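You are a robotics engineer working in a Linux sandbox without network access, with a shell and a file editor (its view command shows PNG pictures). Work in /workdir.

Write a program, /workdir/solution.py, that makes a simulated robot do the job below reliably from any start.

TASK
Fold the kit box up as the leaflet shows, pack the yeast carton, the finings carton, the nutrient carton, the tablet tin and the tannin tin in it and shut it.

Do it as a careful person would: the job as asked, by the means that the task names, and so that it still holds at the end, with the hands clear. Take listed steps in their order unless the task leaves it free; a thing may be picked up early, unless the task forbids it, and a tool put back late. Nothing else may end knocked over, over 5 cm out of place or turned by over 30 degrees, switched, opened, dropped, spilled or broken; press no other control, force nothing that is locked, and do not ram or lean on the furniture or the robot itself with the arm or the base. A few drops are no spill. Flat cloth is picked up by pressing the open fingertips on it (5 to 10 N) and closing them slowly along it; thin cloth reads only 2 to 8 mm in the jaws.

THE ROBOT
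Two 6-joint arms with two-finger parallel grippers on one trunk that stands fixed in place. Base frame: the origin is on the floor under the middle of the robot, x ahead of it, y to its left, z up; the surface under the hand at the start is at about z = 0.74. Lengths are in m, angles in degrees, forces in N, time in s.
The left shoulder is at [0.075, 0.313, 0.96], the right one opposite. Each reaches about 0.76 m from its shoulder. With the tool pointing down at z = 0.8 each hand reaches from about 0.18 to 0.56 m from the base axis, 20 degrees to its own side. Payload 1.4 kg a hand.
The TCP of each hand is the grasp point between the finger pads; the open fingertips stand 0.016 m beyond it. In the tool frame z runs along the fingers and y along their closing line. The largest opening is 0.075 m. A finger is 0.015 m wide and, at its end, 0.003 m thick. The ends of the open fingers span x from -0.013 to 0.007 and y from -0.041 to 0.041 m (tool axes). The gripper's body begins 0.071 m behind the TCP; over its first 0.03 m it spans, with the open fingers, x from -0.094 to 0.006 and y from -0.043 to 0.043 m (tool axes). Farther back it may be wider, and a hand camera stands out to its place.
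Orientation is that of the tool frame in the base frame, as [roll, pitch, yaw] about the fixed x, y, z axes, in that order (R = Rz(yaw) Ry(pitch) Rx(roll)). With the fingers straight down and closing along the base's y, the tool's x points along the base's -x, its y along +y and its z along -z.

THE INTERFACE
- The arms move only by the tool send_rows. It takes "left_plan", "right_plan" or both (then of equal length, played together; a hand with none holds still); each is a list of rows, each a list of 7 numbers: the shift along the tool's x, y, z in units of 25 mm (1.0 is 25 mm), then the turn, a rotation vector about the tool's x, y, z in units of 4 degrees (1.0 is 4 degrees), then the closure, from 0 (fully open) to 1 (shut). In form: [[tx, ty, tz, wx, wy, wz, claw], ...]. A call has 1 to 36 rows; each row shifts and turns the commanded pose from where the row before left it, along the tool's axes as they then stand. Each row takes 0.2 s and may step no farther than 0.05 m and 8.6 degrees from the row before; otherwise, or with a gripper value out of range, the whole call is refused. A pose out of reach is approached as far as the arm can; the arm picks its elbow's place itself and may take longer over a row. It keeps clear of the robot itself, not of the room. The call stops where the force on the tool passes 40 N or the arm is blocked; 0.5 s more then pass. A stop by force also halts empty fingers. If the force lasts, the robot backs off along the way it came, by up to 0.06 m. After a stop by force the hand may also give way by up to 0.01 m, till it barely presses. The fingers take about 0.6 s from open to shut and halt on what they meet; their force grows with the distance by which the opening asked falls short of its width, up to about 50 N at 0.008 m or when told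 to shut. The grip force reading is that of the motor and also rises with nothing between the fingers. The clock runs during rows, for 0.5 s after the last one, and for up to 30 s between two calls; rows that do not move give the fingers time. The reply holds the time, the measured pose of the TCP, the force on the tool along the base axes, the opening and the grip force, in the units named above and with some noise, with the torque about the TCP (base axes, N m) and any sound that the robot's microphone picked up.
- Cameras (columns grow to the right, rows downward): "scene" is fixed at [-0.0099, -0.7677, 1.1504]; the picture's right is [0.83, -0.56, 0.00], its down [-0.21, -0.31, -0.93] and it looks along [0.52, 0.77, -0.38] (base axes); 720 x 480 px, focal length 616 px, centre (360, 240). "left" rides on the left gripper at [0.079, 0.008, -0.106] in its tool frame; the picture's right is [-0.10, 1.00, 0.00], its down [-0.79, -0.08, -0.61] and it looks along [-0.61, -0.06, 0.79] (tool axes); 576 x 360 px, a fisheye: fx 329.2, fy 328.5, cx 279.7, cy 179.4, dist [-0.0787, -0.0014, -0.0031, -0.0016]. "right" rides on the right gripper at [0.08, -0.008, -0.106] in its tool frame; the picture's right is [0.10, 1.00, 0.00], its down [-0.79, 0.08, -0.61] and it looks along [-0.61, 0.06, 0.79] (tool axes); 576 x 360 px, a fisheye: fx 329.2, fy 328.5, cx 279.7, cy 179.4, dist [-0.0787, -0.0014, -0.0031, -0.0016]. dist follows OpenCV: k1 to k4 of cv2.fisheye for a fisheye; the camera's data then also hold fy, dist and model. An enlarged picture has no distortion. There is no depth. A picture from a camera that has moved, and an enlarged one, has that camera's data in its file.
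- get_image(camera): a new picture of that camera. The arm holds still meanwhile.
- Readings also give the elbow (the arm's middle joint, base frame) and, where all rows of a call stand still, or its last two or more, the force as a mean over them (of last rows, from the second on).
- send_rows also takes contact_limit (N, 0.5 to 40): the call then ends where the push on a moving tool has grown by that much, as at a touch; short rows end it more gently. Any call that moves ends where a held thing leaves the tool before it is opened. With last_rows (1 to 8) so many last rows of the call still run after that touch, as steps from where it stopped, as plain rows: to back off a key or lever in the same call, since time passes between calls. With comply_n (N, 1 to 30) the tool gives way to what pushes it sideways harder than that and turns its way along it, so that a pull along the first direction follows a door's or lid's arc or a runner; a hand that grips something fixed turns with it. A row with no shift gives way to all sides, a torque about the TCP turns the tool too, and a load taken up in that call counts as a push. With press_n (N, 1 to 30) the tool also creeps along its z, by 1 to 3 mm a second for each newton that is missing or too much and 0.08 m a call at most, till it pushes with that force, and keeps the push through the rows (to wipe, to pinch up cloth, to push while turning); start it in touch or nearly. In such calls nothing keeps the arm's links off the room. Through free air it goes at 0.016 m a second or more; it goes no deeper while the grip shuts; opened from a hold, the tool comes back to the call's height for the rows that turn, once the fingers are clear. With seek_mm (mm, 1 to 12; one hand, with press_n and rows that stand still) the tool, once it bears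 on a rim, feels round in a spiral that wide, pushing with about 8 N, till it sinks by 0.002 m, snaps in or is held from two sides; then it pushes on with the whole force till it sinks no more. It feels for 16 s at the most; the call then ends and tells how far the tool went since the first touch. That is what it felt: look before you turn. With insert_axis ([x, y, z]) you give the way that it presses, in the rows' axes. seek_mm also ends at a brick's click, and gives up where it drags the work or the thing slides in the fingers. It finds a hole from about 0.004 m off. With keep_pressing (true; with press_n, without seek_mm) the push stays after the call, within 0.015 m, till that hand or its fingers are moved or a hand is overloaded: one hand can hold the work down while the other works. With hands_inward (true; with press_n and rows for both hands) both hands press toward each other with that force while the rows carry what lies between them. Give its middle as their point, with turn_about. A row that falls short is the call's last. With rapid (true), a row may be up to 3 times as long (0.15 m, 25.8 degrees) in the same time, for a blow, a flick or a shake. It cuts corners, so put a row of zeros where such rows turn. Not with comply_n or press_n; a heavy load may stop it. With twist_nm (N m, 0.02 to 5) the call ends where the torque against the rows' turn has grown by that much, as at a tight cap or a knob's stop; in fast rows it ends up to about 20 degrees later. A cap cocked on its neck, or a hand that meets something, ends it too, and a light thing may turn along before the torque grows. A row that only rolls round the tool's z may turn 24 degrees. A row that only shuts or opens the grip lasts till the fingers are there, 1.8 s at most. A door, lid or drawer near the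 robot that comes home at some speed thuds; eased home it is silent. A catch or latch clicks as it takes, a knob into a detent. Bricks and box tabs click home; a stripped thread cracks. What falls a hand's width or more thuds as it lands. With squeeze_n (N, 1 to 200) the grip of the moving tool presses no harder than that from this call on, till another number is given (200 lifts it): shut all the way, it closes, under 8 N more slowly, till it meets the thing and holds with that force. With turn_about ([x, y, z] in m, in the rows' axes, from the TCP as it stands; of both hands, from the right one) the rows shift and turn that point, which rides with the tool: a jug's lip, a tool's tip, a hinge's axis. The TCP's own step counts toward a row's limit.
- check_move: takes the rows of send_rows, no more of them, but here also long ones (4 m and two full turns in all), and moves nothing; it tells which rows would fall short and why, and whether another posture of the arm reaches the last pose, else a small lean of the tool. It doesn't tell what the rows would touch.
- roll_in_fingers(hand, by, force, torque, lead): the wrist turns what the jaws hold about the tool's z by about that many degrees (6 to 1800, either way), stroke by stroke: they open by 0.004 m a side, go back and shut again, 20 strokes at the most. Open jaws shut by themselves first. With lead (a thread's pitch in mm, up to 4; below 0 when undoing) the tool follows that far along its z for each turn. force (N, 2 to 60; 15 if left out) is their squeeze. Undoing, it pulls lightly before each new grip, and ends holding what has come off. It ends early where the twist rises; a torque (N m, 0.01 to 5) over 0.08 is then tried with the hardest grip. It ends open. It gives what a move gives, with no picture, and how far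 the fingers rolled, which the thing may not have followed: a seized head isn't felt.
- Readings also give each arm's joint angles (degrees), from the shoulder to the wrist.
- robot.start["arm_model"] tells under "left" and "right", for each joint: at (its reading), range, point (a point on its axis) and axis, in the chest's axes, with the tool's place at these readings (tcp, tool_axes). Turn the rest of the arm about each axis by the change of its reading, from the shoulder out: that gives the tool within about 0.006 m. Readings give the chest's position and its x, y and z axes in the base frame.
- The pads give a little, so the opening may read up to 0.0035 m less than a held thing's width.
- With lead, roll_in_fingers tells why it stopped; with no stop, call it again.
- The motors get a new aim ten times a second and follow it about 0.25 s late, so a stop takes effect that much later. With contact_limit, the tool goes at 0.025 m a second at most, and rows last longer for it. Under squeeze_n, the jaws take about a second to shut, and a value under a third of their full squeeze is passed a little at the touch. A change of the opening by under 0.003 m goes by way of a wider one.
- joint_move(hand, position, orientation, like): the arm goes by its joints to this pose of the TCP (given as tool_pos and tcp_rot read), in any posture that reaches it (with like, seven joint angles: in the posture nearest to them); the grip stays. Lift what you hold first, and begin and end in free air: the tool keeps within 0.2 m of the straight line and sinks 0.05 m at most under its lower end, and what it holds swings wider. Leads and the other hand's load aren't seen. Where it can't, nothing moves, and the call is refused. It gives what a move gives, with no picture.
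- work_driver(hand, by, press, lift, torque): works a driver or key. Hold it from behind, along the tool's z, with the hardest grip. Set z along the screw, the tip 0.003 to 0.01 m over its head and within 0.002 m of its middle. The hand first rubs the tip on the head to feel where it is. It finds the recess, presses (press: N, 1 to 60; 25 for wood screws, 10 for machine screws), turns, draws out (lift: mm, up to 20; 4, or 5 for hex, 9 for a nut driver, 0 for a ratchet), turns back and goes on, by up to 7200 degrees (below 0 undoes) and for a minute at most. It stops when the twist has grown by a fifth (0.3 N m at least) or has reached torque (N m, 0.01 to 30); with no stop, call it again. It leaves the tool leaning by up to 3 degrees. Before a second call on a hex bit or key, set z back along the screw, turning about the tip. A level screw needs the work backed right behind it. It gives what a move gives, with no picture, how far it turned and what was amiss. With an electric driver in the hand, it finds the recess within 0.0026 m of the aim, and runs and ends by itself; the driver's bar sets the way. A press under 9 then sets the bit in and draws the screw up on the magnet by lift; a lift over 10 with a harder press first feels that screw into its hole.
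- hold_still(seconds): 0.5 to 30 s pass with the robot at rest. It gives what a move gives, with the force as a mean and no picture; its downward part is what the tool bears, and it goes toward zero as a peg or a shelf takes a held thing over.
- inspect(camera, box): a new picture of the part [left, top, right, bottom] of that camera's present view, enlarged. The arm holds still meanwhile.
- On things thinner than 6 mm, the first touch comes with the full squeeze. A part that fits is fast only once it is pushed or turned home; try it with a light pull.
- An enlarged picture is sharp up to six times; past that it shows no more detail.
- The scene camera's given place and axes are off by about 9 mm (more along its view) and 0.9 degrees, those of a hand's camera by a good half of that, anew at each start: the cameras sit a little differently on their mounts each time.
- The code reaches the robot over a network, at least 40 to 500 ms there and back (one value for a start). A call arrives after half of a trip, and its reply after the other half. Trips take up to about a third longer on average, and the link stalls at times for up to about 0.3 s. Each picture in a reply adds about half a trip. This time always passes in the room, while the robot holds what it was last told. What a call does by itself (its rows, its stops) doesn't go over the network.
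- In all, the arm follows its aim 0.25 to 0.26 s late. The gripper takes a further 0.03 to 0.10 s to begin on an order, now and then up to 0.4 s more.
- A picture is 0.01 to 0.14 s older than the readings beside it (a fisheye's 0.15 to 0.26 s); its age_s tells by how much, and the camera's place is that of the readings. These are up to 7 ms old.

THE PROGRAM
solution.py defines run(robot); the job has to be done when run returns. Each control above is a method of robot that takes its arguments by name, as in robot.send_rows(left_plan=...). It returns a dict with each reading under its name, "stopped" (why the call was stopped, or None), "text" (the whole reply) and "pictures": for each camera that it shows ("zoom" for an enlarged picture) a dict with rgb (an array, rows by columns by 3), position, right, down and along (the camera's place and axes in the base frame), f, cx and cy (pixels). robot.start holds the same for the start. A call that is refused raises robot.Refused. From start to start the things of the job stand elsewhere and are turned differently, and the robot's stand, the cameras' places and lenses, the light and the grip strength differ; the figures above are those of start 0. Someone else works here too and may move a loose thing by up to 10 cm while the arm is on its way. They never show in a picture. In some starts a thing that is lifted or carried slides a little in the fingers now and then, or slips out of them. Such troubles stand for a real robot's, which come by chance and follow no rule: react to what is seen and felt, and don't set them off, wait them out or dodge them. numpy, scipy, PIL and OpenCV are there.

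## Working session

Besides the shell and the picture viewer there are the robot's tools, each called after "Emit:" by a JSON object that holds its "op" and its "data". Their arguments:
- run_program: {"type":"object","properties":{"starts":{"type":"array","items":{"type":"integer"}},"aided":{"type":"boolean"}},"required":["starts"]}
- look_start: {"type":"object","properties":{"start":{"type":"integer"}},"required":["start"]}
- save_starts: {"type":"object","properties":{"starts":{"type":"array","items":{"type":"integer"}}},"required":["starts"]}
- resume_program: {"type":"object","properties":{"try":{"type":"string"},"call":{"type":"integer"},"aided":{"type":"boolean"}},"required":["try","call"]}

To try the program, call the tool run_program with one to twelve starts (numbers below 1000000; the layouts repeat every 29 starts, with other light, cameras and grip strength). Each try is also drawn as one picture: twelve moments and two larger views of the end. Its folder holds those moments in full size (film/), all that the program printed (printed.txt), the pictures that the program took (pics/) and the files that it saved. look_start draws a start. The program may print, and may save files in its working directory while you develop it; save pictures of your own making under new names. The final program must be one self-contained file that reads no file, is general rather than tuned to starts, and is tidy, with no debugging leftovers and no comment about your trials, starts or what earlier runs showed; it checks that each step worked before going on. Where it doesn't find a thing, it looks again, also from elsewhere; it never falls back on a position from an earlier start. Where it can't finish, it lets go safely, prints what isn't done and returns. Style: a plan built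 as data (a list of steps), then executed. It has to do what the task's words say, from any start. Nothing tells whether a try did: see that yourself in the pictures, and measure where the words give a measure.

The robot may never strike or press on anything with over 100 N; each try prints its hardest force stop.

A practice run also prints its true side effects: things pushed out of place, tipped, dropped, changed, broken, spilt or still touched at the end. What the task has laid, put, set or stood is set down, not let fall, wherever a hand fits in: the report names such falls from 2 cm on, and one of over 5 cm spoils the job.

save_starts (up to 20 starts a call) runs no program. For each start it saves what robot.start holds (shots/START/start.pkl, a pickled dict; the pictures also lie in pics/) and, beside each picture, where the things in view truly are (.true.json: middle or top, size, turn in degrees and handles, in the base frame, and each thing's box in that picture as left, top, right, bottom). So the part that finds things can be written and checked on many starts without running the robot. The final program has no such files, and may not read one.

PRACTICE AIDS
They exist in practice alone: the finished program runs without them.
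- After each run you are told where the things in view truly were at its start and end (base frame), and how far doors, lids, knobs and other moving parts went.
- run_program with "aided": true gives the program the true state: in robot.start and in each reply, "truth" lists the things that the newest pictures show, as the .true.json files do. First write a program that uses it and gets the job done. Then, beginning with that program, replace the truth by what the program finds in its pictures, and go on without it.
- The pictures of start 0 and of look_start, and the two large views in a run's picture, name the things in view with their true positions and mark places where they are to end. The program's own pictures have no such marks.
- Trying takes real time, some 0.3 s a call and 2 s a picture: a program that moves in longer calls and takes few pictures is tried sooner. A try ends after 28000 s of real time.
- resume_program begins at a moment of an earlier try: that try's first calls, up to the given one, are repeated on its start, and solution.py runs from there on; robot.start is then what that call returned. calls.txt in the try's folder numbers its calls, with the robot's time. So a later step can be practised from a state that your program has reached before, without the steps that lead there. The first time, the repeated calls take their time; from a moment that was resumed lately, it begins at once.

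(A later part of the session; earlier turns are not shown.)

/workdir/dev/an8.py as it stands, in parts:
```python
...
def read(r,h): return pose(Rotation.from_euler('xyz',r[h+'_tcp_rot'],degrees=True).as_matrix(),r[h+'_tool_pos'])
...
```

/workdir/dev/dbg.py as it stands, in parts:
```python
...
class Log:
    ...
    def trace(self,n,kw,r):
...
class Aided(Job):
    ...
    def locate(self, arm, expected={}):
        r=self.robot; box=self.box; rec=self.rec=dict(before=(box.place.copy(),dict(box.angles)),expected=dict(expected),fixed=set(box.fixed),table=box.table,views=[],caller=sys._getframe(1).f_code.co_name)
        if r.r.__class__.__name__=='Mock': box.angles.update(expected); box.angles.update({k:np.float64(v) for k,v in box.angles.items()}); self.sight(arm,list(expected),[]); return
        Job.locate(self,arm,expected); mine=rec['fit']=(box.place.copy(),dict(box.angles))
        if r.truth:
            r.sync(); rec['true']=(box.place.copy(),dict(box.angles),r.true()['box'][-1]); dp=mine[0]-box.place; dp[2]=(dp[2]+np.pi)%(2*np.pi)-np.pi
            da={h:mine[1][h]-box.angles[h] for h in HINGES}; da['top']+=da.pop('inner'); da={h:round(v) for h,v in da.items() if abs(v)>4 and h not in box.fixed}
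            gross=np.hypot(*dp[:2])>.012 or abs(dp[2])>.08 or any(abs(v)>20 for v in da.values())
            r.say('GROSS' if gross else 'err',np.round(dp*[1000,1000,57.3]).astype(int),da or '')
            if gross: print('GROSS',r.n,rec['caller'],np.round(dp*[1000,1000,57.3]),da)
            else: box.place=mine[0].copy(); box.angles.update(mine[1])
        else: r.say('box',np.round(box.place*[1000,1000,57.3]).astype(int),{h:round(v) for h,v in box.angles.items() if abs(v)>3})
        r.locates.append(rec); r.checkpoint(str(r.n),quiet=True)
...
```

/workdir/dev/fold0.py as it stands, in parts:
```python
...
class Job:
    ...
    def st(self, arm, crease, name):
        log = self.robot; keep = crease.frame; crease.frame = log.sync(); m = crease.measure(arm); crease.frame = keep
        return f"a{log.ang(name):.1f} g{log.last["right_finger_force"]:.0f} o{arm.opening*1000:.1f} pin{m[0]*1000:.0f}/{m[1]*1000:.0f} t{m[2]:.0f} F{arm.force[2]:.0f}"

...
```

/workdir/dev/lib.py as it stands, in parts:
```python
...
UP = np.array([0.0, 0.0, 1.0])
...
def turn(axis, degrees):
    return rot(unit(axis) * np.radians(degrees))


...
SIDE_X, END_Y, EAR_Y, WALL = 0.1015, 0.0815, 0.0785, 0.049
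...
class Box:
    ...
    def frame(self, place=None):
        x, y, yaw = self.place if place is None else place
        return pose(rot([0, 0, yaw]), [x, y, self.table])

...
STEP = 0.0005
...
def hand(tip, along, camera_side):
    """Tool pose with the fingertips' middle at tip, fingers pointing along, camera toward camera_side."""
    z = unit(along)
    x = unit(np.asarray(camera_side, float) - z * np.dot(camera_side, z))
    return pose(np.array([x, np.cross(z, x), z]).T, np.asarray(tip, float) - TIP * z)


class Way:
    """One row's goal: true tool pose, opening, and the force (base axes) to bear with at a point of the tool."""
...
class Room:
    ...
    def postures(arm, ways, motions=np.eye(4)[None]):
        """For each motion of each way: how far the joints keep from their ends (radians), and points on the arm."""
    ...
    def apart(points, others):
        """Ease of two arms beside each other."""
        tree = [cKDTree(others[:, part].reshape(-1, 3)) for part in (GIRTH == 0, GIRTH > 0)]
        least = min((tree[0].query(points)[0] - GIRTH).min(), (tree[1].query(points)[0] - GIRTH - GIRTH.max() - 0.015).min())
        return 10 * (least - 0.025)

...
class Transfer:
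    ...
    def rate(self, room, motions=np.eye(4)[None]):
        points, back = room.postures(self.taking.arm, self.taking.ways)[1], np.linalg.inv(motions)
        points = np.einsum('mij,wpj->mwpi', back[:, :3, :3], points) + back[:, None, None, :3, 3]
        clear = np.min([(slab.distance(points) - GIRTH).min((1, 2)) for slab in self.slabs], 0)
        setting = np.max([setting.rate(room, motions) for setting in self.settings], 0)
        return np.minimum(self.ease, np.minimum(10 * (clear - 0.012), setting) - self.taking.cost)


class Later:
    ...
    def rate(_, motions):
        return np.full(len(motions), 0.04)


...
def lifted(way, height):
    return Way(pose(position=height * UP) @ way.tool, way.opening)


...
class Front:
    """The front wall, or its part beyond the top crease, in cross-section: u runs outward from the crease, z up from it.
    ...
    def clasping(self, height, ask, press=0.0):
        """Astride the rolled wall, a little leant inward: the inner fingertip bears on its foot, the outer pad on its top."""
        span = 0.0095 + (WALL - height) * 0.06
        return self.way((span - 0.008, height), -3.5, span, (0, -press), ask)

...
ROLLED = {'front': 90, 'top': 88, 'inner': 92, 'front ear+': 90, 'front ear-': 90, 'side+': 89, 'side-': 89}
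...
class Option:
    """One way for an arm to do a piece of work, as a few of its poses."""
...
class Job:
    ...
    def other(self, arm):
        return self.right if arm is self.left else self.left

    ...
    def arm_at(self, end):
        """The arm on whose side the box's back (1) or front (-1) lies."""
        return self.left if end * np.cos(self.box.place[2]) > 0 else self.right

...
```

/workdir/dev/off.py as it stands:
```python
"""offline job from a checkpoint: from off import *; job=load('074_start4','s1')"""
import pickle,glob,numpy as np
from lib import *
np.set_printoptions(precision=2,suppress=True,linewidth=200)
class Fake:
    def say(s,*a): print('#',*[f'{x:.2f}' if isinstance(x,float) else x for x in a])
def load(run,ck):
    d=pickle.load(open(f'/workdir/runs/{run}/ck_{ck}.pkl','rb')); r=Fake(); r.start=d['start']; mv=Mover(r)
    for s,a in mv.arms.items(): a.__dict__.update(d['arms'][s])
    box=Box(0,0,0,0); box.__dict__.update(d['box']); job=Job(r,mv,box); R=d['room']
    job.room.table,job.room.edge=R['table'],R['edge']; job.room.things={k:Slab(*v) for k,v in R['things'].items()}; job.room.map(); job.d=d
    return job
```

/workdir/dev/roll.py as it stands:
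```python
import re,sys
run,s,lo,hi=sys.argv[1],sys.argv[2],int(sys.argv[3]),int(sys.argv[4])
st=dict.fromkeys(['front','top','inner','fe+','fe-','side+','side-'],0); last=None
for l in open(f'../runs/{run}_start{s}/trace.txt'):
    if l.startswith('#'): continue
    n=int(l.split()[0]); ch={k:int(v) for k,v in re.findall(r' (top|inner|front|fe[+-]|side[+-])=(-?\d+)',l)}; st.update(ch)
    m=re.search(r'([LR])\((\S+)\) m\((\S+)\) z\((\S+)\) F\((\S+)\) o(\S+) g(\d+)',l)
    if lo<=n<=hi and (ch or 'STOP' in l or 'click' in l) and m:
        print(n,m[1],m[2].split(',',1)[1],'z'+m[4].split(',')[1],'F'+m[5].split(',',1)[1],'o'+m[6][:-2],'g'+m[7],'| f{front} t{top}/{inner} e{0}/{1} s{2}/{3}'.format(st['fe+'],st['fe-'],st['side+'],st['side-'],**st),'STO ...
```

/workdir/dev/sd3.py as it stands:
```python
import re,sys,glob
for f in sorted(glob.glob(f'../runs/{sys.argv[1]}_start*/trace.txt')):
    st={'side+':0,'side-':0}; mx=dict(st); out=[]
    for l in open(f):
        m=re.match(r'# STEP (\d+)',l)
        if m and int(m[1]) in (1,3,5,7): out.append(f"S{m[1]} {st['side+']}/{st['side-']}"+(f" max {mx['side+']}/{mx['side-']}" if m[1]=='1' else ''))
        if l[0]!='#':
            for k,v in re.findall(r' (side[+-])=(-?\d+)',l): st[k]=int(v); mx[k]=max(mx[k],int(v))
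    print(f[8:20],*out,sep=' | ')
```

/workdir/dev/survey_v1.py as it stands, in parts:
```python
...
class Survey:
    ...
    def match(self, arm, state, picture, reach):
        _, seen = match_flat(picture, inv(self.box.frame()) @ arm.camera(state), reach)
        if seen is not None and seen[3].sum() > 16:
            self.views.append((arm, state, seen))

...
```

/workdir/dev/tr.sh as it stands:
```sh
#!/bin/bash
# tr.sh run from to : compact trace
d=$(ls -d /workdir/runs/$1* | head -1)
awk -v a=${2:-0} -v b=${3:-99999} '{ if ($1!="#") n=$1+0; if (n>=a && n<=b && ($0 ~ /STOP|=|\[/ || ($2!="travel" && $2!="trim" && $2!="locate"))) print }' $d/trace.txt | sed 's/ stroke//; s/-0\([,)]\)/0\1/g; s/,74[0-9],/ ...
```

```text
truly, at the start (base frame, m): kit box middle [0.399, -0.064, 0.741], turned 160.0 degrees; yeast carton middle [0.507, 0.345, 0.754], turned -15.0 degrees; kit box inside top [0.398, -0.066, 0.743], turned 160.0 degrees; finings carton middle [0.53, 0.264, 0.755], turned -15.0 degrees; nutrient carton middle [0.471, 0.205, 0.755], turned -15.0 degrees; tablet tin middle [0.598, 0.321, 0.755], turned -15.0 degrees; tannin tin middle [0.562, 0.181, 0.755], turned -15.0 degrees; kit box right side middle [0.28, -0.021, 0.741], turned to 0.0 degrees (shut 90.0, open 0.0); kit box right back ear middle [0.245, -0.121, 0.741], turned to 0.0 degrees (shut 90.0, open 0.0); kit box right front ear middle [0.317, 0.08, 0.741], turned to -0.0 degrees (shut 90.0, open 0.0); kit box back wall middle [0.363, -0.164, 0.741], turned to -0.0 degrees (shut 90.0, open 0.0); kit box front wall middle [0.435, 0.036, 0.741], turned to -0.0 degrees (shut 90.0, open 0.0); kit box right lid wing middle [0.219, -0.223, 0.741], turned to 0.0 degrees (shut 90.0, open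 0.0); kit box wall top middle [0.444, 0.062, 0.741], turned to -0.0 degrees (shut 90.0, open 0.0); kit box inner wall middle [0.453, 0.088, 0.741], turned to -0.0 degrees (shut 90.0, open 0.0); kit box lid middle [0.329, -0.259, 0.741], turned to -0.0 degrees (shut 90.0, open 0.0)
truly, at the end (base frame, m): kit box middle [0.354, -0.084, 0.742], turned -171.0 degrees; yeast carton middle [0.507, 0.345, 0.754], turned -15.0 degrees; kit box inside top [0.354, -0.085, 0.743], turned -171.0 degrees; finings carton middle [0.53, 0.264, 0.755], turned -15.0 degrees; nutrient carton middle [0.471, 0.205, 0.755], turned -15.0 degrees; tablet tin middle [0.598, 0.321, 0.755], turned -15.0 degrees; tannin tin middle [0.562, 0.181, 0.755], turned -15.0 degrees; kit box lid flap middle [0.399, -0.384, 0.742], turned to 0.0 degrees (shut 90.0, open 0.0); kit box right lid wing middle [0.271, -0.309, 0.742], turned to 0.0 degrees (shut 90.0, open 0.0); kit box lid middle [0.385, -0.289, 0.741], turned to 0.0 degrees (shut 90.0, open 0.0); kit box left lid wing middle [0.5, -0.274, 0.742], turned to 0.1 degrees (shut 90.0, open 0.0); kit box right back ear middle [0.292, -0.183, 0.766], turned to 66.2 degrees (shut 90.0, open 0.0); kit box back wall middle [0.37, -0.189, 0.742], turned to -0.0 degrees (shut 90.0, open 0.0); goods tray middle [0.53, 0.264, 0.746], turned -15.0 degrees; kit box left back ear middle [0.441, -0.158, 0.766], turned to 72.6 degrees (shut 90.0, open 0.0)
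truly, parts that move: kit box right side turns from 90 (shut) to 0 (open) degrees: 0 at the start, 0 to 146 on the way, 89.7 at the end; kit box right back ear turns from 90 (shut) to 0 (open) degrees: 0 at the start, -21.5 to 128.7 on the way, 66.2 at the end; kit box right front ear turns from 90 (shut) to 0 (open) degrees: -0 at the start, -21.2 to 131.3 on the way, 89.6 at the end; kit box back wall turns from 90 (shut) to 0 (open) degrees: -0 at the start, -0.3 to 0.4 on the way, -0 at the end; kit box front wall turns from 90 (shut) to 0 (open) degrees: -0 at the start, -0.3 to 90.5 on the way, 89.4 at the end; kit box right lid wing turns from 90 (shut) to 0 (open) degrees: 0 at the start, 0 to 0 on the way, 0 at the end; kit box wall top turns from 90 (shut) to 0 (open) degrees: -0 at the start, -0.1 to 106.3 on the way, 92.1 at the end; kit box inner wall turns from 90 (shut) to 0 (open) degrees: -0 at the start, -0 to 110.8 on the way, 87 at the end
blank True 3 [402. -62.] 160 (399, -64, 741, 160.0, 0)
room 57 edge 0.102 [(array([0.6, 0.3]), -18), (array([ 0.7, -0.2]), 9)]
0:237 1:254 2:280 3:295 4:323 5:332 6:332 7:379 8:401 9:462
real 1068 cpu 105 clock 1079.7

start 22: the program ran to its end; ended at 1253 s after 477 calls; force stops 0; side effects: none; picture: runs/082_start22/film.png
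truly, at the start (base frame, m): kit box middle [0.404, -0.102, 0.741], turned 178.0 degrees; yeast carton middle [0.41, 0.209, 0.754], turned 152.0 degrees; kit box inside top [0.404, -0.104, 0.743], turned 178.0 degrees; finings carton middle [0.406, 0.292, 0.755], turned 152.0 degrees; nutrient carton middle [0.477, 0.336, 0.755], turned 152.0 degrees; tablet tin middle [0.327, 0.253, 0.755], turned 152.0 degrees; tannin tin middle [0.394, 0.38, 0.755], turned 152.0 degrees; kit box right front ear middle [0.283, 0.01, 0.741], turned to -0.0 degrees (shut 90.0, open 0.0); kit box right side middle [0.278, -0.097, 0.741], turned to 0.0 degrees (shut 90.0, open 0.0); kit box front wall middle [0.409, 0.004, 0.741], turned to -0.0 degrees (shut 90.0, open 0.0); kit box wall top middle [0.41, 0.032, 0.741], turned to -0.0 degrees (shut 90.0, open 0.0); kit box inner wall middle [0.411, 0.059, 0.741], turned to -0.0 degrees (shut 90.0, open 0.0); kit box right back ear middle [0.274, -0.203, 0.741], turned to 0.0 degrees (shut 90.0, open 0.0); goods tray middle [0.406, 0.292, 0.746], turned 152.0 degrees; kit box back wall middle [0.4, -0.208, 0.741], turned to -0.0 degrees (shut 90.0, open 0.0); kit box left front ear middle [0.535, 0.0, 0.741], turned to -0.0 degrees (shut 90.0, open 0.0)
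truly, at the end (base frame, m): kit box middle [0.356, -0.101, 0.741], turned -174.0 degrees; yeast carton middle [0.41, 0.209, 0.754], turned 152.0 degrees; kit box inside top [0.357, -0.103, 0.743], turned -174.0 degrees; finings carton middle [0.406, 0.292, 0.755], turned 152.0 degrees; nutrient carton middle [0.477, 0.336, 0.755], turned 152.0 degrees; tablet tin middle [0.327, 0.253, 0.755], turned 152.0 degrees; tannin tin middle [0.394, 0.38, 0.755], turned 152.0 degrees; kit box lid flap middle [0.387, -0.403, 0.742], turned to 0.0 degrees (shut 90.0, open 0.0); kit box right lid wing middle [0.262, -0.322, 0.742], turned to 0.3 degrees (shut 90.0, open 0.0); kit box lid middle [0.377, -0.307, 0.741], turned to -0.0 degrees (shut 90.0, open 0.0); goods tray middle [0.406, 0.292, 0.746], turned 152.0 degrees; kit box left lid wing middle [0.493, -0.299, 0.742], turned to 0.2 degrees (shut 90.0, open 0.0); kit box right back ear middle [0.289, -0.199, 0.766], turned to 63.3 degrees (shut 90.0, open 0.0); kit box back wall middle [0.367, -0.207, 0.741], turned to 0.0 degrees (shut 90.0, open 0.0); kit box left back ear middle [0.439, -0.177, 0.766], turned to 78.2 degrees (shut 90.0, open 0.0); kit box right side middle [0.255, -0.111, 0.766], turned to 89.1 degrees (shut 90.0, open 0.0)
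truly, parts that move: kit box right front ear turns from 90 (shut) to 0 (open) degrees: -0 at the start, -19.7 to 123.3 on the way, 89.6 at the end; kit box right side turns from 90 (shut) to 0 (open) degrees: 0 at the start, 0 to 144.5 on the way, 89.1 at the end; kit box front wall turns from 90 (shut) to 0 (open) degrees: -0 at the start, -0.2 to 90.5 on the way, 89.4 at the end; kit box wall top turns from 90 (shut) to 0 (open) degrees: -0 at the start, -0 to 97.3 on the way, 84.7 at the end; kit box inner wall turns from 90 (shut) to 0 (open) degrees: -0 at the start, -0 to 113.5 on the way, 94.4 at the end; kit box right back ear turns from 90 (shut) to 0 (open) degrees: 0 at the start, -20 to 122.6 on the way, 63.3 at the end; kit box back wall turns from 90 (shut) to 0 (open) degrees: -0 at the start, -0.3 to 4.7 on the way, 0 at the end; kit box left front ear turns from 90 (shut) to 0 (open) degrees: -0 at the start, -11.4 to 135.7 on the way, 89.6 at the end
blank True 3 [ 408. -104.] 176 (404, -102, 741, 178.0, 0)
room 57 edge 0.167 [(array([0.4, 0.3]), -30), (array([ 0.6, -0.1]), -9)]
0:247 1:261 2:288 3:303 4:318 5:327 6:336 7:383 8:416 9:476
real 1177 cpu 93 clock 1252.5

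start 24: the program ran to its end; ended at 697 s after 336 calls; force stops 0; side effects: none; picture: runs/082_start24/film.png
truly, at the start (base frame, m): kit box middle [0.317, -0.347, 0.741], turned 5.0 degrees; yeast carton middle [0.394, 0.055, 0.754], turned 99.0 degrees; kit box inside top [0.317, -0.345, 0.743], turned 5.0 degrees; finings carton middle [0.458, 0.108, 0.755], turned 99.0 degrees; nutrient carton middle [0.536, 0.079, 0.755], turned 99.0 degrees; tablet tin middle [0.378, 0.148, 0.755], turned 99.0 degrees; tannin tin middle [0.52, 0.172, 0.755], turned 99.0 degrees; kit box right back ear middle [0.434, -0.231, 0.741], turned to 0.0 degrees (shut 90.0, open 0.0); kit box back wall middle [0.309, -0.241, 0.741], turned to -0.0 degrees (shut 90.0, open 0.0); kit box right lid wing middle [0.416, -0.128, 0.741], turned to 0.0 degrees (shut 90.0, open 0.0); kit box lid middle [0.301, -0.14, 0.741], turned to 0.0 degrees (shut 90.0, open 0.0); kit box right side middle [0.443, -0.336, 0.741], turned to 0.0 degrees (shut 90.0, open 0.0); kit box lid flap middle [0.293, -0.044, 0.741], turned to 0.0 degrees (shut 90.0, open 0.0); kit box left back ear middle [0.183, -0.251, 0.741], turned to 0.0 degrees (shut 90.0, open 0.0); kit box left lid wing middle [0.185, -0.146, 0.741], turned to 0.0 degrees (shut 90.0, open 0.0); kit box leaflet middle [0.667, -0.281, 0.873], turned -80.0 degrees
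truly, at the end (base frame, m): kit box middle [0.274, -0.357, 0.742], turned -7.0 degrees; yeast carton middle [0.394, 0.055, 0.754], turned 99.0 degrees; kit box inside top [0.274, -0.355, 0.743], turned -7.0 degrees; finings carton middle [0.458, 0.108, 0.755], turned 99.0 degrees; nutrient carton middle [0.536, 0.079, 0.755], turned 99.0 degrees; tablet tin middle [0.378, 0.148, 0.755], turned 99.0 degrees; tannin tin middle [0.52, 0.172, 0.755], turned 99.0 degrees; kit box right front ear middle [0.377, -0.477, 0.761], turned to 0.2 degrees (shut 90.0, open 0.0); kit box inner wall middle [0.255, -0.517, 0.742], turned to -0.0 degrees (shut 90.0, open 0.0); kit box wall top middle [0.258, -0.49, 0.742], turned to -0.0 degrees (shut 90.0, open 0.0); kit box front wall middle [0.261, -0.462, 0.742], turned to 0.1 degrees (shut 90.0, open 0.0); kit box right side middle [0.389, -0.37, 0.761], turned to 52.5 degrees (shut 90.0, open 0.0); kit box left front ear middle [0.136, -0.449, 0.742], turned to 0.3 degrees (shut 90.0, open 0.0); kit box left side middle [0.148, -0.342, 0.742], turned to 0.2 degrees (shut 90.0, open 0.0); kit box right back ear middle [0.402, -0.265, 0.761], turned to 0.3 degrees (shut 90.0, open 0.0); kit box back wall middle [0.286, -0.251, 0.742], turned to -0.0 degrees (shut 90.0, open 0.0)
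truly, parts that move: kit box right back ear turns from 90 (shut) to 0 (open) degrees: 0 at the start, 0 to 0.3 on the way, 0.3 at the end; kit box back wall turns from 90 (shut) to 0 (open) degrees: -0 at the start, -0 to 0.1 on the way, -0 at the end; kit box right lid wing turns from 90 (shut) to 0 (open) degrees: 0 at the start, 0 to 0.2 on the way, 0.2 at the end; kit box lid turns from 90 (shut) to 0 (open) degrees: 0 at the start, -0.1 to 0 on the way, 0 at the end; kit box right side turns from 90 (shut) to 0 (open) degrees: 0 at the start, 0 to 92.8 on the way, 52.5 at the end; kit box lid flap turns from 90 (shut) to 0 (open) degrees: 0 at the start, 0 to 0 on the way, 0 at the end; kit box left back ear turns from 90 (shut) to 0 (open) degrees: 0 at the start, 0 to 0.3 on the way, 0.2 at the end; kit box left lid wing turns from 90 (shut) to 0 (open) degrees: 0 at the start, 0 to 0.1 on the way, 0.1 at the end
blank True 3 [ 312. -338.] 4 (317, -347, 741, 5.0, 0)
room 57 edge 0.15 [(array([0.5, 0.1]), -82), (array([ 0.6, -0.3]), 9)]
FAILED 0 fold both side walls up [84] {'box': (274, -357, 742, -7.0, 0), 'back ear+': 0.3, 'side+': 52.5}
0:335
real 678 cpu 52 clock 697.1

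start 27: the program ran to its end; ended at 1668 s after 725 calls; force stops 0; side effects: none; picture: runs/082_start27/film.png
truly, at the start (base frame, m): kit box middle [0.308, -0.128, 0.741], turned 19.0 degrees; yeast carton middle [0.438, 0.364, 0.754], turned -94.0 degrees; kit box inside top [0.308, -0.126, 0.743], turned 19.0 degrees; finings carton middle [0.363, 0.327, 0.755], turned -94.0 degrees; nutrient carton middle [0.294, 0.373, 0.755], turned -94.0 degrees; tablet tin middle [0.431, 0.27, 0.755], turned -94.0 degrees; tannin tin middle [0.288, 0.28, 0.755], turned -94.0 degrees; kit box back wall middle [0.274, -0.027, 0.741], turned to -0.0 degrees (shut 90.0, open 0.0); kit box lid middle [0.242, 0.069, 0.741], turned to -0.0 degrees (shut 90.0, open 0.0); goods tray middle [0.363, 0.327, 0.746], turned -94.0 degrees; kit box right back ear middle [0.394, 0.013, 0.741], turned to 0.0 degrees (shut 90.0, open 0.0); kit box right lid wing middle [0.35, 0.109, 0.741], turned to 0.0 degrees (shut 90.0, open 0.0); kit box left back ear middle [0.155, -0.068, 0.741], turned to 0.0 degrees (shut 90.0, open 0.0); kit box left lid wing middle [0.131, 0.034, 0.741], turned to 0.0 degrees (shut 90.0, open 0.0); kit box lid flap middle [0.211, 0.16, 0.741], turned to 0.0 degrees (shut 90.0, open 0.0); kit box right side middle [0.428, -0.087, 0.741], turned to 0.0 degrees (shut 90.0, open 0.0)
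truly, at the end (base frame, m): kit box middle [0.36, -0.102, 0.742], turned -1.0 degrees; yeast carton middle [0.438, 0.364, 0.754], turned -94.0 degrees; kit box inside top [0.36, -0.1, 0.743], turned -1.0 degrees; nutrient carton middle [0.294, 0.374, 0.755], turned -94.0 degrees; tablet tin middle [0.432, 0.271, 0.755], turned -94.0 degrees; tannin tin middle [0.288, 0.28, 0.755], turned -94.0 degrees; goods tray middle [0.363, 0.327, 0.746], turned -94.0 degrees; kit box wall top middle [0.358, -0.214, 0.783], turned to 45.3 degrees (shut 90.0, open 0.0); kit box inner wall middle [0.359, -0.192, 0.797], turned to 58.4 degrees (shut 90.0, open 0.0); kit box front wall middle [0.359, -0.199, 0.761], turned to 51.1 degrees (shut 90.0, open 0.0); kit box left front ear middle [0.282, -0.184, 0.77], turned to 80.4 degrees (shut 90.0, open 0.0); kit box lid flap middle [0.363, 0.202, 0.742], turned to 0.0 degrees (shut 90.0, open 0.0); kit box right front ear middle [0.435, -0.186, 0.77], turned to 80.4 degrees (shut 90.0, open 0.0); kit box left side middle [0.254, -0.101, 0.766], turned to 81.3 degrees (shut 90.0, open 0.0); kit box left lid wing middle [0.246, 0.11, 0.742], turned to 0.1 degrees (shut 90.0, open 0.0)
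truly, parts that move: kit box back wall turns from 90 (shut) to 0 (open) degrees: -0 at the start, -0.3 to 3.2 on the way, -0 at the end; kit box lid turns from 90 (shut) to 0 (open) degrees: -0 at the start, -0.3 to 0.2 on the way, -0.1 at the end; kit box right back ear turns from 90 (shut) to 0 (open) degrees: 0 at the start, -11 to 148.1 on the way, 76.5 at the end; kit box right lid wing turns from 90 (shut) to 0 (open) degrees: 0 at the start, 0 to 0.2 on the way, 0.2 at the end; kit box left back ear turns from 90 (shut) to 0 (open) degrees: 0 at the start, -17.4 to 137.9 on the way, 70.8 at the end; kit box left lid wing turns from 90 (shut) to 0 (open) degrees: 0 at the start, 0 to 0.2 on the way, 0.1 at the end; kit box lid flap turns from 90 (shut) to 0 (open) degrees: 0 at the start, 0 to 0 on the way, 0 at the end; kit box right side turns from 90 (shut) to 0 (open) degrees: 0 at the start, 0 to 139.9 on the way, 81.3 at the end
blank True 3 [ 300. -122.] 16 (308, -128, 741, 19.0, 0)
room 58 edge 0.084 [(array([0.4, 0.3]), 86), (array([ 0.6, -0.2]), 9)]
  STOP 113 row 7 (right hand): the arm was blocked (hand on something outside)
  STOP 114 row 11 (right hand): the arm was blocked (hand on something outside)
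  STOP 115 row 11 (right hand): the arm was blocked (hand on something outside)
  STOP 398 row 9 (left hand): the arm was blocked (hand on something outside)
FAILED 9 roll the front wall over and lock its tabs [] {'box': (360, -102, 742, -1.0, 0), 'back ear+': 76.5, 'back ear-': 70.8, 'side+': 81.3, 'front': 51.1, 'top': 45.3, 'inner': 58.4, 'front ear-': 80.4, 'front ear+': 80.4, 'side-': 81.3}
0:251 1:266 2:281 3:295 4:323 5:333 6:333 7:381 8:503 9:719
real 1648 cpu 132 clock 1667.6
```

```bash
cd /workdir/dev; sed -i 's/in (1,3,5,7)/in (1,5,7,9)/' sd3.py; python3 sd3.py 082; python3 - <<'EOF'
import re,glob
for f in sorted(glob.glob('/workdir/runs/082_start*/trace.txt')):
    step=None; st={'top':0,'inner':0}; out=[]; mx=(0,0)
    for l in open(f):
        m=re.match(r'# STEP (\d+)',l)
        if m:
            step=int(m[1])
            if step in (8,9): out.append(f"S{step} max{mx} rest {st['top']}/{st['inner']}"); mx=(0,0)
        if step==8 and l.startswith('# push up'): out.append('P')
        if step==9 and l.startswith('# push up'): out.append('P')
        if step==9 and l.startswith('# ridge'): out.append('R')
        if step==9 and l.startswith('# pull'): out.append('pull')
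        if l[0]!='#':
            st.update({k:int(v) for k,v in re.findall(r' (top|inner)=(-?\d+)',l)})
            if sum(st.values())>sum(mx): mx=(st['top'],st['inner'])
            if step==9 and 'click' in l: out.append('click@'+l.split()[0])
    print(f[18:26],*out)
EOF
```

```text
082_start0/t | S1 83/85 max 143/146 | S5 78/72 | S7 82/85 | S9 82/83
082_start1/t | S1 80/82 max 142/140 | S5 80/82 | S7 84/82 | S9 82/82
082_start11/ | S1 81/82 max 141/142 | S5 78/82 | S7 83/82 | S9 83/82
082_start2/t | S1 83/83 max 142/141 | S5 81/80 | S7 84/83 | S9 84/83
082_start20/ | S1 84/86 max 146/146 | S5 78/86 | S7 84/86 | S9 84/86
082_start22/ | S1 85/82 max 144/140 | S5 71/79 | S7 85/82 | S9 85/82
082_start24/
082_start27/ | S1 82/83 max 140/143 | S5 74/83 | S7 82/83 | S9 82/83
082_start4/t | S1 81/80 max 139/139 | S5 69/80 | S7 82/81 | S9 82/81
082_start6/t | S1 86/81 max 146/140 | S5 85/71 | S7 80/82 | S9 80/82
082_start7/t | S1 84/82 max 144/142 | S5 77/81 | S7 85/82 | S9 85/82
082_start9/t | S1 85/81 max 146/140 | S5 68/77 | S7 85/82 | S9 85/82
start0/t S8 max(27, 22) rest 8/7 P P S9 max(101, 21) rest 52/10 pull pull pull P R
start1/t S8 max(38, 14) rest 16/0 P S9 max(110, 10) rest 59/2 pull P R click@488
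start11/ S8 max(34, 22) rest 12/7 P P S9 max(112, 14) rest 60/7 pull pull pull P R P R click@696
start2/t S8 max(35, 15) rest 14/2 P S9 max(110, 11) rest 59/3 pull P R P R click@637
start20/ S8 max(30, 21) rest 10/6 P S9 max(106, 17) rest 57/7 pull P R click@452
start22/ S8 max(15, 34) rest 1/15 P S9 max(94, 31) rest 50/16 pull P R click@464
start24/
start27/ S8 max(28, 21) rest 8/5 P P S9 max(69, 35) rest 34/17 pull P P R P P P P P
start4/t S8 max(5, 5) rest 5/5 P S9 max(106, 18) rest 57/8 pull pull P R click@471
start6/t S8 max(6, 5) rest 6/5 P P S9 max(97, 22) rest 51/11 pull pull pull P R click@872
start7/t S8 max(0, 11) rest 0/11 P S9 max(88, 28) rest 47/14 pull pull P R click@559
start9/t S8 max(12, 35) rest 0/13 P S9 max(91, 33) rest 48/17 pull pull pull P R click@573
```

```bash
cd /workdir/dev; python3 roll.py 082 0 460 600 | cut -c1-110
```

```text
466 R -145,23 z31 F-3,4 o2 g50 | f0 t50/10 e77/66 s82/83  
467 R -112,76 z-16 F-4,-2 o2 g50 | f27 t63/10 e77/67 s82/83  
468 R -128,53 z5 F-0,0 o36 g0 | f10 t55/10 e77/66 s82/83  
469 R -128,94 z6 F1,-1 o36 g0 | f10 t52/10 e77/66 s82/83  
470 R -125,126 z38 F2,0 o75 g0 | f10 t52/10 e77/66 s82/80  
481 R -137,33 z15 F-1,2 o1 g50 | f10 t54/12 e77/66 s82/80  
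482 R -103,77 z-24 F-4,-2 o1 g51 | f40 t59/9 e77/70 s82/80  
483 R -124,52 z-5 F0,1 o35 g0 | f17 t52/9 e77/66 s82/80  
485 R -118,137 z38 F2,-0 o75 g0 | f17 t52/9 e77/66 s82/75  
497 R -100,74 z-19 F-3,-4 o2 g51 | f52 t48/7 e79/74 s82/72  
498 R -123,54 z-0 F0,1 o35 g0 | f23 t52/7 e77/66 s82/72  
500 R -117,136 z38 F2,-0 o74 g0 | f23 t52/7 e77/66 s79/72  
508 R -83,45 z46 F-3,-3 o66 g2 | f43 t52/7 e77/68 s79/72  
509 R -80,60 z48 F-1,-3 o66 g2 | f51 t52/7 e77/72 s79/70  
510 R -79,62 z53 F-3,-2 o66 g3 | f57 t52/7 e80/76 s79/70  
511 R -69,62 z58 F-7,-2 o66 g2 | f80 t49/7 e87/91 s79/70  
512 R -79,56 z57 F-1,2 o43 g0 | f77 t49/7 e87/86 s79/70  
513 R -70,52 z50 F-5,0 o40 g0 | f87 t49/7 e97/101 s79/73  
514 R -69,48 z40 F-3,3 o36 g0 | f89 t60/11 e102/106 s79/79  
515 R -69,44 z30 F-1,5 o35 g2 | f89 t72/14 e102/104 s79/85  
516 R -72,37 z18 F-0,6 o33 g1 | f86 t93/20 e89/89 s79/90  
517 R -72,35 z7 F-0,8 o33 g1 | f88 t97/25 e89/89 s79/90  
518 R -70,24 z7 F1,1 o30 g1 | f88 t97/45 e89/89 s79/90 STOP 
522 R -69,24 z6 F1,5 o27 g2 | f88 t97/47 e89/89 s79/90 STOP 
526 R -69,22 z6 F1,7 o26 g2 | f88 t97/49 e89/89 s79/90  
527 R -70,27 z-2 F1,-2 o27 g4 | f88 t97/47 e89/89 s79/90  
528 R -74,27 z-3 F-0,-4 o18 g10 | f88 t97/62 e89/89 s79/90  
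532 R -73,15 z-2 F1,4 o21 g18 | f88 t92/68 e89/89 s79/90  
534 R -73,20 z-2 F-0,-4 o19 g18 | f88 t85/79 e89/89 s79/90  
535 R -73,15 z-3 F1,4 o23 g1 | f88 t92/69 e89/89 s79/90  
536 R -77,15 z-3 F-1,-0 o8 g50 | f90 t71/109 e89/89 s79/90  
540 L -31,87 z-29 F3,-0 o0 g31 | f90 t71/109 e89/89 s88/90  
552 R -76,24 z-3 F-2,1 o14 g8 | f90 t71/100 e89/89 s88/90  
554 R -76,20 z-3 F0,6 o14 g9 | f90 t71/100 e89/89 s88/88  
555 R -76,12 z-3 F1,21 o14 g12 | f90 t71/101 e89/89 s88/88  
556 R -76,19 z-3 F-0,-0 o9 g16 | f90 t70/110 e89/89 s88/88  
575 R -78,29 z-1 F-1,-1 o60 g0 | f86 t63/73 e89/89 s88/88  
576 R -76,84 z-1 F-1,-2 o60 g0 | f52 t53/62 e84/84 s86/86  
```

```bash
cd /workdir/dev; f() { ./tr.sh 082_start$1 $2 $3 150 | grep -v "sight\| view\|goal" | sed 's/ play//; s/ m([^)]*)//; s/ z([-0-9]*,/ z(/; s/ box=[^ ]*//; s/STOP.*/STOP/; s/inner=/i/; s/top=/t/; s/front=/f/'; }; echo 0; f 0 532 562; echo 20; f 20 432 452; echo 22; python3 roll.py 082 22 440 466;  echo 1; python3 roll.py 082 1 460 490
```

```text
0
532 R(-4,-73,15) z(-2) F(0,1,4) o21.8 g18 t92 i68
533 R(-3,-73,15) z(-2) F(0,1,25) o21.7 g20
534 R(-3,-73,20) z(-2) F(-1,0,-4) o19.3 g18 back=2 t85 i79
535 R(-2,-73,15) z(-3) F(0,1,4) o23.4 g1 t92 i69 back=0
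536 R(-3,-77,15) z(-3) F(0,-1,0) o8.8 g50 f90 t71 i109
537 R(-5,-78,14) z(-3) F(1,-1,25) o8.8 g50
538 R(-2,-77,17) z(-3) F(-2,0,-4) o8.7 g50
539 L(-23,58,64) z(-17) F(0,1,-1) o0.0 g31 back=2
# ridge [-0.21] -0.22 0.04
540 L(-60,-31,87) z(-29) F(-2,3,0) o0.0 g31 side+=88
541 L(-60,-59,78) z(-29) F(-2,4,1) o0.0 g31
542 L(-58,-61,81) z(-30) F(-3,3,1) o0.0 g30
543 L(-60,-62,84) z(-30) F(-1,2,0) o0.0 g30
544 L(-69,-33,30) z(-22) F(0,0,1) o0.0 g30
545 L(-66,-47,46) z(-25) F(1,-1,-2) o0.0 g30
546 reseat joint_move
547 L(-68,-58,58) z(-27) F(-4,4,0) o0.0 g30
548 reseat joint_move
549 L(-71,-60,61) z(-27) F(-2,2,-1) o0.0 g31
550 reseat joint_move
551 L(-75,-48,14) z(-23) F(-1,2,1) o0.0 g31
552 R(-2,-76,24) z(-3) F(0,-2,1) o14.0 g8 i100
553 reseat joint_move
554 R(-2,-76,20) z(-3) F(3,0,6) o14.0 g9 side-=88 back=0
555 R(-2,-76,12) z(-3) F(0,1,21) o14.6 g12 i101
556 R(-3,-76,19) z(-3) F(0,0,0) o9.1 g16 back=2 t70 i110
557 L(-73,-49,18) z(-23) F(0,2,1) o0.0 g31
558 L(-83,-54,20) z(-23) F(-1,2,2) o0.0 g30
559 reseat joint_move
560 L(-85,-57,25) z(-23) F(-1,0,1) o0.0 g30
561 reseat joint_move
562 L(-81,-59,19) z(-23) F(-3,4,2) o0.0 g30
20
432 L(0,-74,21) z(-3) F(0,0,0) o21.7 g10
433 L(-2,-74,21) z(-3) F(0,0,-1) o24.6 g5 i58
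434 L(-2,-75,22) z(-3) F(1,0,0) o20.2 g21 t91 i69
435 L(-3,-74,24) z(-3) F(0,-1,26) o20.2 g20
436 L(-2,-74,21) z(-3) F(3,-3,0) o20.1 g19 i70
437 L(-3,-73,23) z(-3) F(0,-1,-3) o24.4 g4 i61
438 L(-3,-75,24) z(-3) F(1,-4,0) o18.6 g42 t87 i74
439 L(-3,-75,25) z(-3) F(1,-4,28) o17.2 g41 t81 i83 fe-=90
440 L(-3,-76,24) z(-3) F(2,-3,-1) o16.7 g39
441 L(-6,-73,12) z(-2) F(0,0,10) o20.5 g19
442 L(-4,-79,4) z(-4) F(0,-1,1) o9.0 g47 t69 i111
443 L(-6,-78,6) z(-4) F(1,-3,19) o8.9 g47
444 L(-5,-79,4) z(-4) F(1,-2,6) o8.9 g47
445 R(13,39,69) z(-21) F(0,0,-2) o0.0 g42
# ridge [-0.04] -0.17 0.02
446 R(60,-36,91) z(-35) F(-2,0,-1) o0.0 g42 side-=88
447 R(61,-85,68) z(-35) F(1,2,2) o0.0 g42
448 R(55,-86,72) z(-35) F(0,-1,-3) o0.0 g42
449 R(63,-82,66) z(-34) F(-2,-1,-1) o0.0 g42
450 R(63,-82,59) z(-35) F(2,6,15) o0.0 g42
451 R(68,-81,54) z(-34) F(2,6,27) o0.0 g42
452 L(-3,-80,9) z(-4) F(0,0,-2) o12.8 g0 t93 i87 [heard: click, click]
22
440 L -71,51 z39 F-2,3 o36 g1 | f87 t55/18 e103/100 s74/78  
441 L -72,50 z29 F-2,6 o34 g2 | f85 t62/22 e103/100 s74/81  
442 L -73,37 z17 F-0,5 o33 g1 | f85 t84/31 e89/89 s74/88  
443 L -69,28 z6 F-0,5 o33 g2 | f88 t97/34 e89/89 s74/90  
444 L -73,11 z5 F1,4 o27 g1 | f88 t97/59 e89/89 s74/90  
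445 L -72,17 z-2 F0,-3 o28 g2 | f88 t97/57 e89/89 s74/90  
446 L -74,17 z-3 F1,-4 o23 g9 | f88 t97/63 e89/89 s74/90  
449 L -72,15 z-2 F1,-2 o28 g2 | f88 t97/58 e89/89 s74/90  
450 L -75,17 z-3 F-0,-0 o19 g17 | f90 t81/83 e89/89 s74/90  
451 L -75,15 z-3 F-0,23 o17 g18 | f90 t75/92 e89/89 s74/90  
452 L -77,16 z-3 F-0,-0 o17 g17 | f90 t75/92 e89/89 s74/89  
453 L -77,17 z-3 F1,-3 o19 g3 | f89 t82/84 e89/89 s74/89  
454 L -79,20 z-3 F-1,-0 o8 g55 | f90 t68/112 e89/89 s74/89  
458 R -37,89 z-40 F1,0 o0 g0 | f90 t68/112 e89/89 s89/89  
461 R -82,67 z-40 F1,-1 o0 g0 | f90 t66/114 e89/89 s89/89  
463 R -87,58 z-41 F1,20 o0 g0 | f90 t68/112 e89/89 s89/89  
464 L -79,3 z-3 F1,2 o12 g1 | f90 t86/94 e89/89 s89/89  CLICK
1
460 L -72,56 z49 F-3,-1 o40 g0 | f85 t57/0 e98/99 s74/73  
461 L -72,52 z39 F-2,1 o37 g0 | f85 t68/2 e102/103 s78/73  
462 L -71,48 z29 F-2,5 o35 g2 | f85 t77/4 e103/105 s83/73  
463 L -73,42 z17 F-2,8 o33 g1 | f82 t95/9 e92/94 s90/73  
464 L -73,44 z6 F-3,12 o33 g0 | f82 t95/13 e89/90 s90/73  
465 L -71,35 z6 F-1,16 o27 g1 | f87 t88/42 e89/90 s90/73  
466 L -71,9 z2 F-1,2 o24 g3 | f89 t97/62 e89/90 s90/73  
468 L -73,11 z-2 F-0,-7 o24 g13 | f89 t97/63 e89/90 s90/73  
470 L -73,11 z-2 F1,-3 o24 g12 | f89 t96/63 e89/90 s90/73  
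471 L -73,21 z-2 F1,-2 o28 g2 | f89 t96/54 e89/90 s90/73  
472 L -75,21 z-3 F0,-5 o20 g19 | f89 t94/65 e89/90 s90/73  
475 L -74,21 z-3 F0,0 o25 g3 | f89 t94/58 e89/90 s90/73  
476 L -79,24 z-3 F-3,-3 o8 g52 | f90 t70/110 e89/90 s90/73  
480 R -30,83 z-36 F-1,-1 o0 g10 | f90 t70/110 e89/90 s90/88  
487 L -78,28 z-3 F-0,-0 o9 g33 | f90 t76/104 e89/90 s89/88  
488 L -77,25 z-3 F-0,15 o10 g12 | f90 t82/99 e89/90 s89/88  CLICK
```

```bash
cd /workdir/dev; cat pl.py | head -30; python3 - <<'EOF'
import pickle
for s in (0,27):
    it=pickle.load(open(f'/workdir/runs/082_start{s}/log.pkl','rb')); k=0
    for i,(n,kw,r,note) in enumerate(it):
        if 'out of reach' in r.get('text',''):
            k+=1
            if k<4: print(s,i,[l[50:200] for l in r['text'].split('\n') if 'reach' in l],r.get('left_joint angles'))
    print(k)
EOF
grep -h "^# ridge" ../runs/082_start*/trace.txt | tr '\n' ';'; for s in 0 27; do awk '/^# STEP 9/{p=1} p&&/^# (arrange|pair|push up|pull|hold)/' ../runs/082_start$s/trace.txt | cut -c1-90 | head -12; done
```

```text
"""planning-only walk through the job: pl.py run..."""
from off import *
import sys,time
class P(Job):
    def park(s,arm): pass
    def locate(s,arm,expected=()): pass
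    def slide(s,grip,motion): s.moves.append(f"S{np.linalg.norm(apply(motion,s.box.frame()[:3,3])-s.box.frame()[:3,3])*1000:.0f}/{np.degrees(rotvec(motion[:3,:3])[2]):.0f}")
    def drag(s,grip,motion): s.moves.append(f"D{np.linalg.norm(apply(motion,s.box.frame()[:3,3])-s.box.frame()[:3,3])*1000:.0f}")
class Q:
    def say(s,*a): s.last=a
def walk(run):
    j=load(run,'cal'); j.__class__=P; j.robot=Q(); A=j.box.angles; out=[]
    def note(tag,v): out.append(' '.join(j.moves+[f'{tag}:{v:.2f}'+('!' if v<0.0 else '')])); j.moves=[]
    j.moves=[]
    def flap(n,to):
        j.arrange(j.flap_options(n)); note(n,j.best(j.flap_options(n)).rate(j.room)[0]); A.update(to)
    def pair(tag,h,w,*more):
        j.arrange([Pairs(h(),w())],*[m() for m in more]); hh,ww=j.best_pair(h(),w())
        if j.robot.last[1]<0: print('   ',run,tag,np.round(j.box.place*[1000,1000,57.3]),np.round(j.robot.last[1:],2),'pairs',Pairs(h(),w()).rate(j.room,np.eye(4)[None]),hh.how,ww.how.get('how') or (ww.how['front'].along,ww.how['front'].camera_side),'best',j.best(h()).rate(j.room),j.best(w()).rate(j.room),len(j.motions()[0]))
        note(tag+(str(ww.how['how'][1:]).replace(' ','') if 'how' in ww.how and V else ''),j.robot.last[1])
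        for m in more: note('+',j.best(m()).rate(j.room)[0])
    def ear(n,flat):
        pair(n.replace('front ear','fe').replace('back ear','be'),lambda:j.hold_options(-PANELS[n][2][1],[(0,y) for y in (-0.055,-0.025,0.0,0.025,0.055)]),lambda:j.ear_options(n,flat)); A[n]=94 if flat else 70
    for n in sorted(('side+','side-'),key=lambda name:-j.best(j.flap_options(name)).rate(j.room)[0]): flap(n,{n:70}); flap(n,{n:80})
    for n in ('front ear+','front ear-','back ear-','back ear+'): ear(n,False); A['side'+n[-1]]-=3
    flap('top',{'top':18})
    pair('crease',lambda:j.hold_options(1,[(x,-0.106) for x in (0,.01,-.01)],[h for h in HOLDS if not h[2] or h[0]>30]),lambda:j.front_options(TOP_Y,18,lambda f:[f.raising(80,18),f.raising(118,18)])); A['top']=60
    pair('roll',lambda:j.hold_options(1,[(0,y) for y in (-.015,.005,.025,.05)]),lambda:j.front_options(-END_Y,25,lambda f:[f.rolling(f.STEEP),f.rolling(30),f.rolling(2,.015)]),j.pulling_options); A.update(ROLLED)
    for n in ('back ear-','back ear+'): ear(n,True)
    for n in ('wing+','wing-'): flap(n,{n:75}); flap(n,{n:91})
0 541 ['rm can: row 4 (row 4: the arm would meet the other arm; short by 0.01 m and 1.0 degrees)'] [58.1, 68.0, 0.0, 45.1, 49.0, 60.8, 115.6]
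0 542 ['rm can: row 1 (row 1: the arm would meet the other arm; short by 0.015 m and 1.0 degrees)'] [58.1, 68.3, 0.0, 44.4, 49.3, 60.8, 115.6]
0 543 ['rm can: row 1 (row 1: the arm would meet the other arm; short by 0.011 m and 0.0 degrees)'] [58.4, 68.3, 0.0, 44.4, 49.3, 60.8, 115.6]
18
27 151 ["arm can: row 1 (row 1: the arm would meet the robot's body; short by 0.009 m and 2.0 degrees)"] [-38.1, 13.8, 0.0, 98.4, 72.5, 88.7, -36.7]
27 566 ['rm can: row 4 (row 4: the arm would meet the other arm; short by 0.009 m and 1.0 degrees)'] [48.3, 56.0, 0.0, 68.6, 44.4, 58.3, 116.9]
27 568 ['rm can: row 1 (row 1: the arm would meet the other arm; short by 0.026 m and 3.0 degrees)'] [48.3, 56.0, 0.0, 68.5, 44.5, 58.3, 116.8]
22
# ridge [-0.21] -0.22 0.04;# ridge [-0.07] -0.17 0.04;# ridge [0.13] -0.17 0.02;# ridge [0.13] -0.18 0.02;# ridge [-0.19] -0.21 0.04;# ridge [-0.14] -0.19 0.04;# ridge [-0.04] -0.17 0.02;# ridge [-0.02] -0.14 0.02;# ridge [-0.24] -0.22 0.04;# ridge [-0.07] -0.13 0.02;# ridge [0.06] -0.15 0.02;# ridge [0.13] -0.15 0.02;# ridge [-0.08] -0.17 0.02;# pair 0.13 0.12 0.15
# hold {kind: (left, 20, 30, 1)} 0.12 [10.39 56.    5.  ]
# pull {how: (0.0, -1, 0.2)} [0.15]
# pair 0.13 0.12 0.15
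# hold {kind: (left, 20, 30, 1)} 0.12 [10.39 56.    5.  ]
# pull {how: (0.0, -1, 0.2)} [0.15]
# pair 0.12 0.11 0.15
# hold {kind: (left, 20, 30, -1)} 0.11 [-10.39  44.     5.  ]
# pull {how: (0.0, -1, 0.2)} [0.15]
# push up 0.00 -1
# pair 0.14 0.12 0.15
# hold {kind: (left, 20, 30, -1)} 0.13 [-10.39  44.     5.  ]
# pair 0.14 0.12 0.15
# hold {kind: (left, 20, 30, -1)} 0.13 [-10.39  44.     5.  ]
# pull {how: (0.0, -1, 0.2)} [0.15]
# push up 0.00 -1
# pair 0.11 0.10 0.15
# hold {kind: (left, 32, 30, -1)} 0.11 [-10.39  44.     5.  ]
# push up 0.00 -1
# pair 0.14 0.13 0.15
# hold {kind: (left, 20, 0, -1)} 0.13 [-12.  25.   5.]
# push up 0.00 -1
# pair 0.14 0.13 0.15
# hold {kind: (left, 20, 0, -1)} 0.13 [-12.  25.   5.]
```

```bash
cd /workdir/dev; cat > rg.py <<'EOF'
from off import *
import sys,re,glob
for s in sys.argv[1:]:
    run=f'082_start{s}'; L=open(f'../runs/{run}/trace.txt').read().split('\n')
    i=[k for k,l in enumerate(L) if l.startswith('# ridge')][0]
    pu=[l for l in L[:i] if l.startswith('# push up')][-1].split(); n=int(L[i-1].split()[0])
    ck=max(int(f.split('_')[-1][:-4]) for f in glob.glob(f'../runs/{run}/ck_[0-9]*.pkl') if int(f.split('_')[-1][:-4])<n)
    j=load(run,str(ck)); j.box.angles.update(ROLLED); arm=j.arm_at(1); o=j.other(arm); side=int(pu[-1]); out=[]
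    for fa in (0,-0.02*side):
        front=Front(j.box,fa,side); beside=j.room.postures(o,[front.clasping(0.015,0.01)])[1]; res=[]
        for along,swing,lean,cam in itertools.product((0.07,0.085,-0.085),(0,20,-20,40,-40),(34,42,50),(0,40,-40,80,-80)):
            slant=turn(UP,swing)@turn([-1,0,0],lean)
            way=Way(j.box.frame()@hand([along*side,0.005-END_Y,0.058],slant@-UP,slant@turn(UP,cam)@[0,-1,0]),0.0)
            op=Option(arm,[lifted(way,0.012),way],j.box,('front','top','inner','front ear+','front ear-'))
            r=op.rate(j.room)[0]; ap=j.room.apart(j.room.postures(arm,[way,lifted(way,-0.04)])[1],beside)
            res.append((round(min(r,ap+.1),2),round(r,2),round(ap,2),along,swing,lean,cam))
        res.sort(reverse=True); print(s,side,fa,str([res[0],[r for r in res if abs(r[6])<50 and r[5]<45][0],[r for r in res if r[6]==0][0]]).replace('np.float64','').replace('(','').replace('), ',' ').replace(')',''))
EOF
python3 rg.py 0 27 20 22 1 11 2 4
```

```text
0 -1 0 [0.03 0.08 -0.07 0.07, 0, 50, -40 -0.03 0.12 -0.13 0.07, 0, 42, -40 -0.07 -0.05 -0.17 0.085, -40, 50, 0]
0 -1 0.02 [0.01 0.08 -0.09 0.07, 0, 50, -40 -0.04 0.14 -0.14 0.085, -20, 42, -40 -0.07 -0.05 -0.17 0.085, -40, 50, 0]
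27 -1 0 [0.03 0.03 -0.07 0.07, 0, 50, -40 -0.03 0.08 -0.13 0.07, 0, 42, -40 -0.07 0.15 -0.17 0.085, -40, 50, 0]
27 -1 0.02 [0.01 0.03 -0.09 0.07, 0, 50, -40 -0.04 0.14 -0.14 0.085, -20, 42, -40 -0.07 0.15 -0.17 0.085, -40, 50, 0]
20 1 0 [0.03 0.15 -0.07 0.07, 0, 50, 40 -0.02 0.08 -0.12 0.085, -20, 42, 40 -0.02 -0.02 -0.12 0.07, 0, 42, 0]
20 1 -0.02 [0.02 0.03 -0.08 0.07, -20, 50, 40 -0.02 -0.02 -0.12 0.07, 0, 42, 0 -0.02 0.15 -0.12 0.085, 20, 50, 0]
22 1 0 [0.03 0.15 -0.07 0.07, 0, 50, 40 -0.02 0.08 -0.12 0.085, -20, 42, 40 -0.02 -0.01 -0.12 0.07, 0, 42, 0]
22 1 -0.02 [0.02 0.03 -0.08 0.07, -20, 50, 40 -0.02 -0.01 -0.12 0.07, 0, 42, 0 -0.02 0.15 -0.12 0.085, 20, 50, 0]
1 1 0 [0.03 0.15 -0.07 0.07, 0, 50, 40 -0.03 0.15 -0.13 0.07, 0, 42, 40 -0.04 -0.03 -0.14 0.07, 20, 50, 0]
1 1 -0.02 [0.05 0.08 -0.05 0.085, -40, 42, 80 -0.04 0.14 -0.14 0.085, 20, 42, 40 -0.06 -0.03 -0.16 0.07, 20, 34, 0]
11 -1 0 [0.01 0.03 -0.09 0.07, 20, 50, -40 -0.0 0.01 -0.1 0.085, 0, 42, 0 -0.0 0.01 -0.1 0.085, 0, 42, 0]
11 -1 0.02 [0.02 0.15 -0.08 0.07, 0, 50, 80 0.01 0.01 -0.08 0.085, 0, 42, 0 0.01 0.01 -0.08 0.085, 0, 42, 0]
2 1 0 [0.03 0.07 -0.07 0.07, 0, 50, 40 -0.03 0.1 -0.13 0.07, 0, 42, 40 -0.07 0.15 -0.17 0.085, 40, 50, 0]
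2 1 -0.02 [0.01 0.07 -0.09 0.07, 0, 50, 40 -0.04 0.14 -0.14 0.085, 20, 42, 40 -0.07 0.15 -0.17 0.085, 40, 50, 0]
4 1 0 [0.03 0.15 -0.07 0.07, 0, 50, 40 -0.02 0.08 -0.12 0.085, -20, 42, 40 -0.04 0.15 -0.14 0.07, 20, 50, 0]
4 1 -0.02 [0.02 0.03 -0.08 0.07, -20, 50, 40 -0.03 0.13 -0.13 0.07, -20, 42, 40 -0.02 0.15 -0.12 0.085, 20, 50, 0]
```

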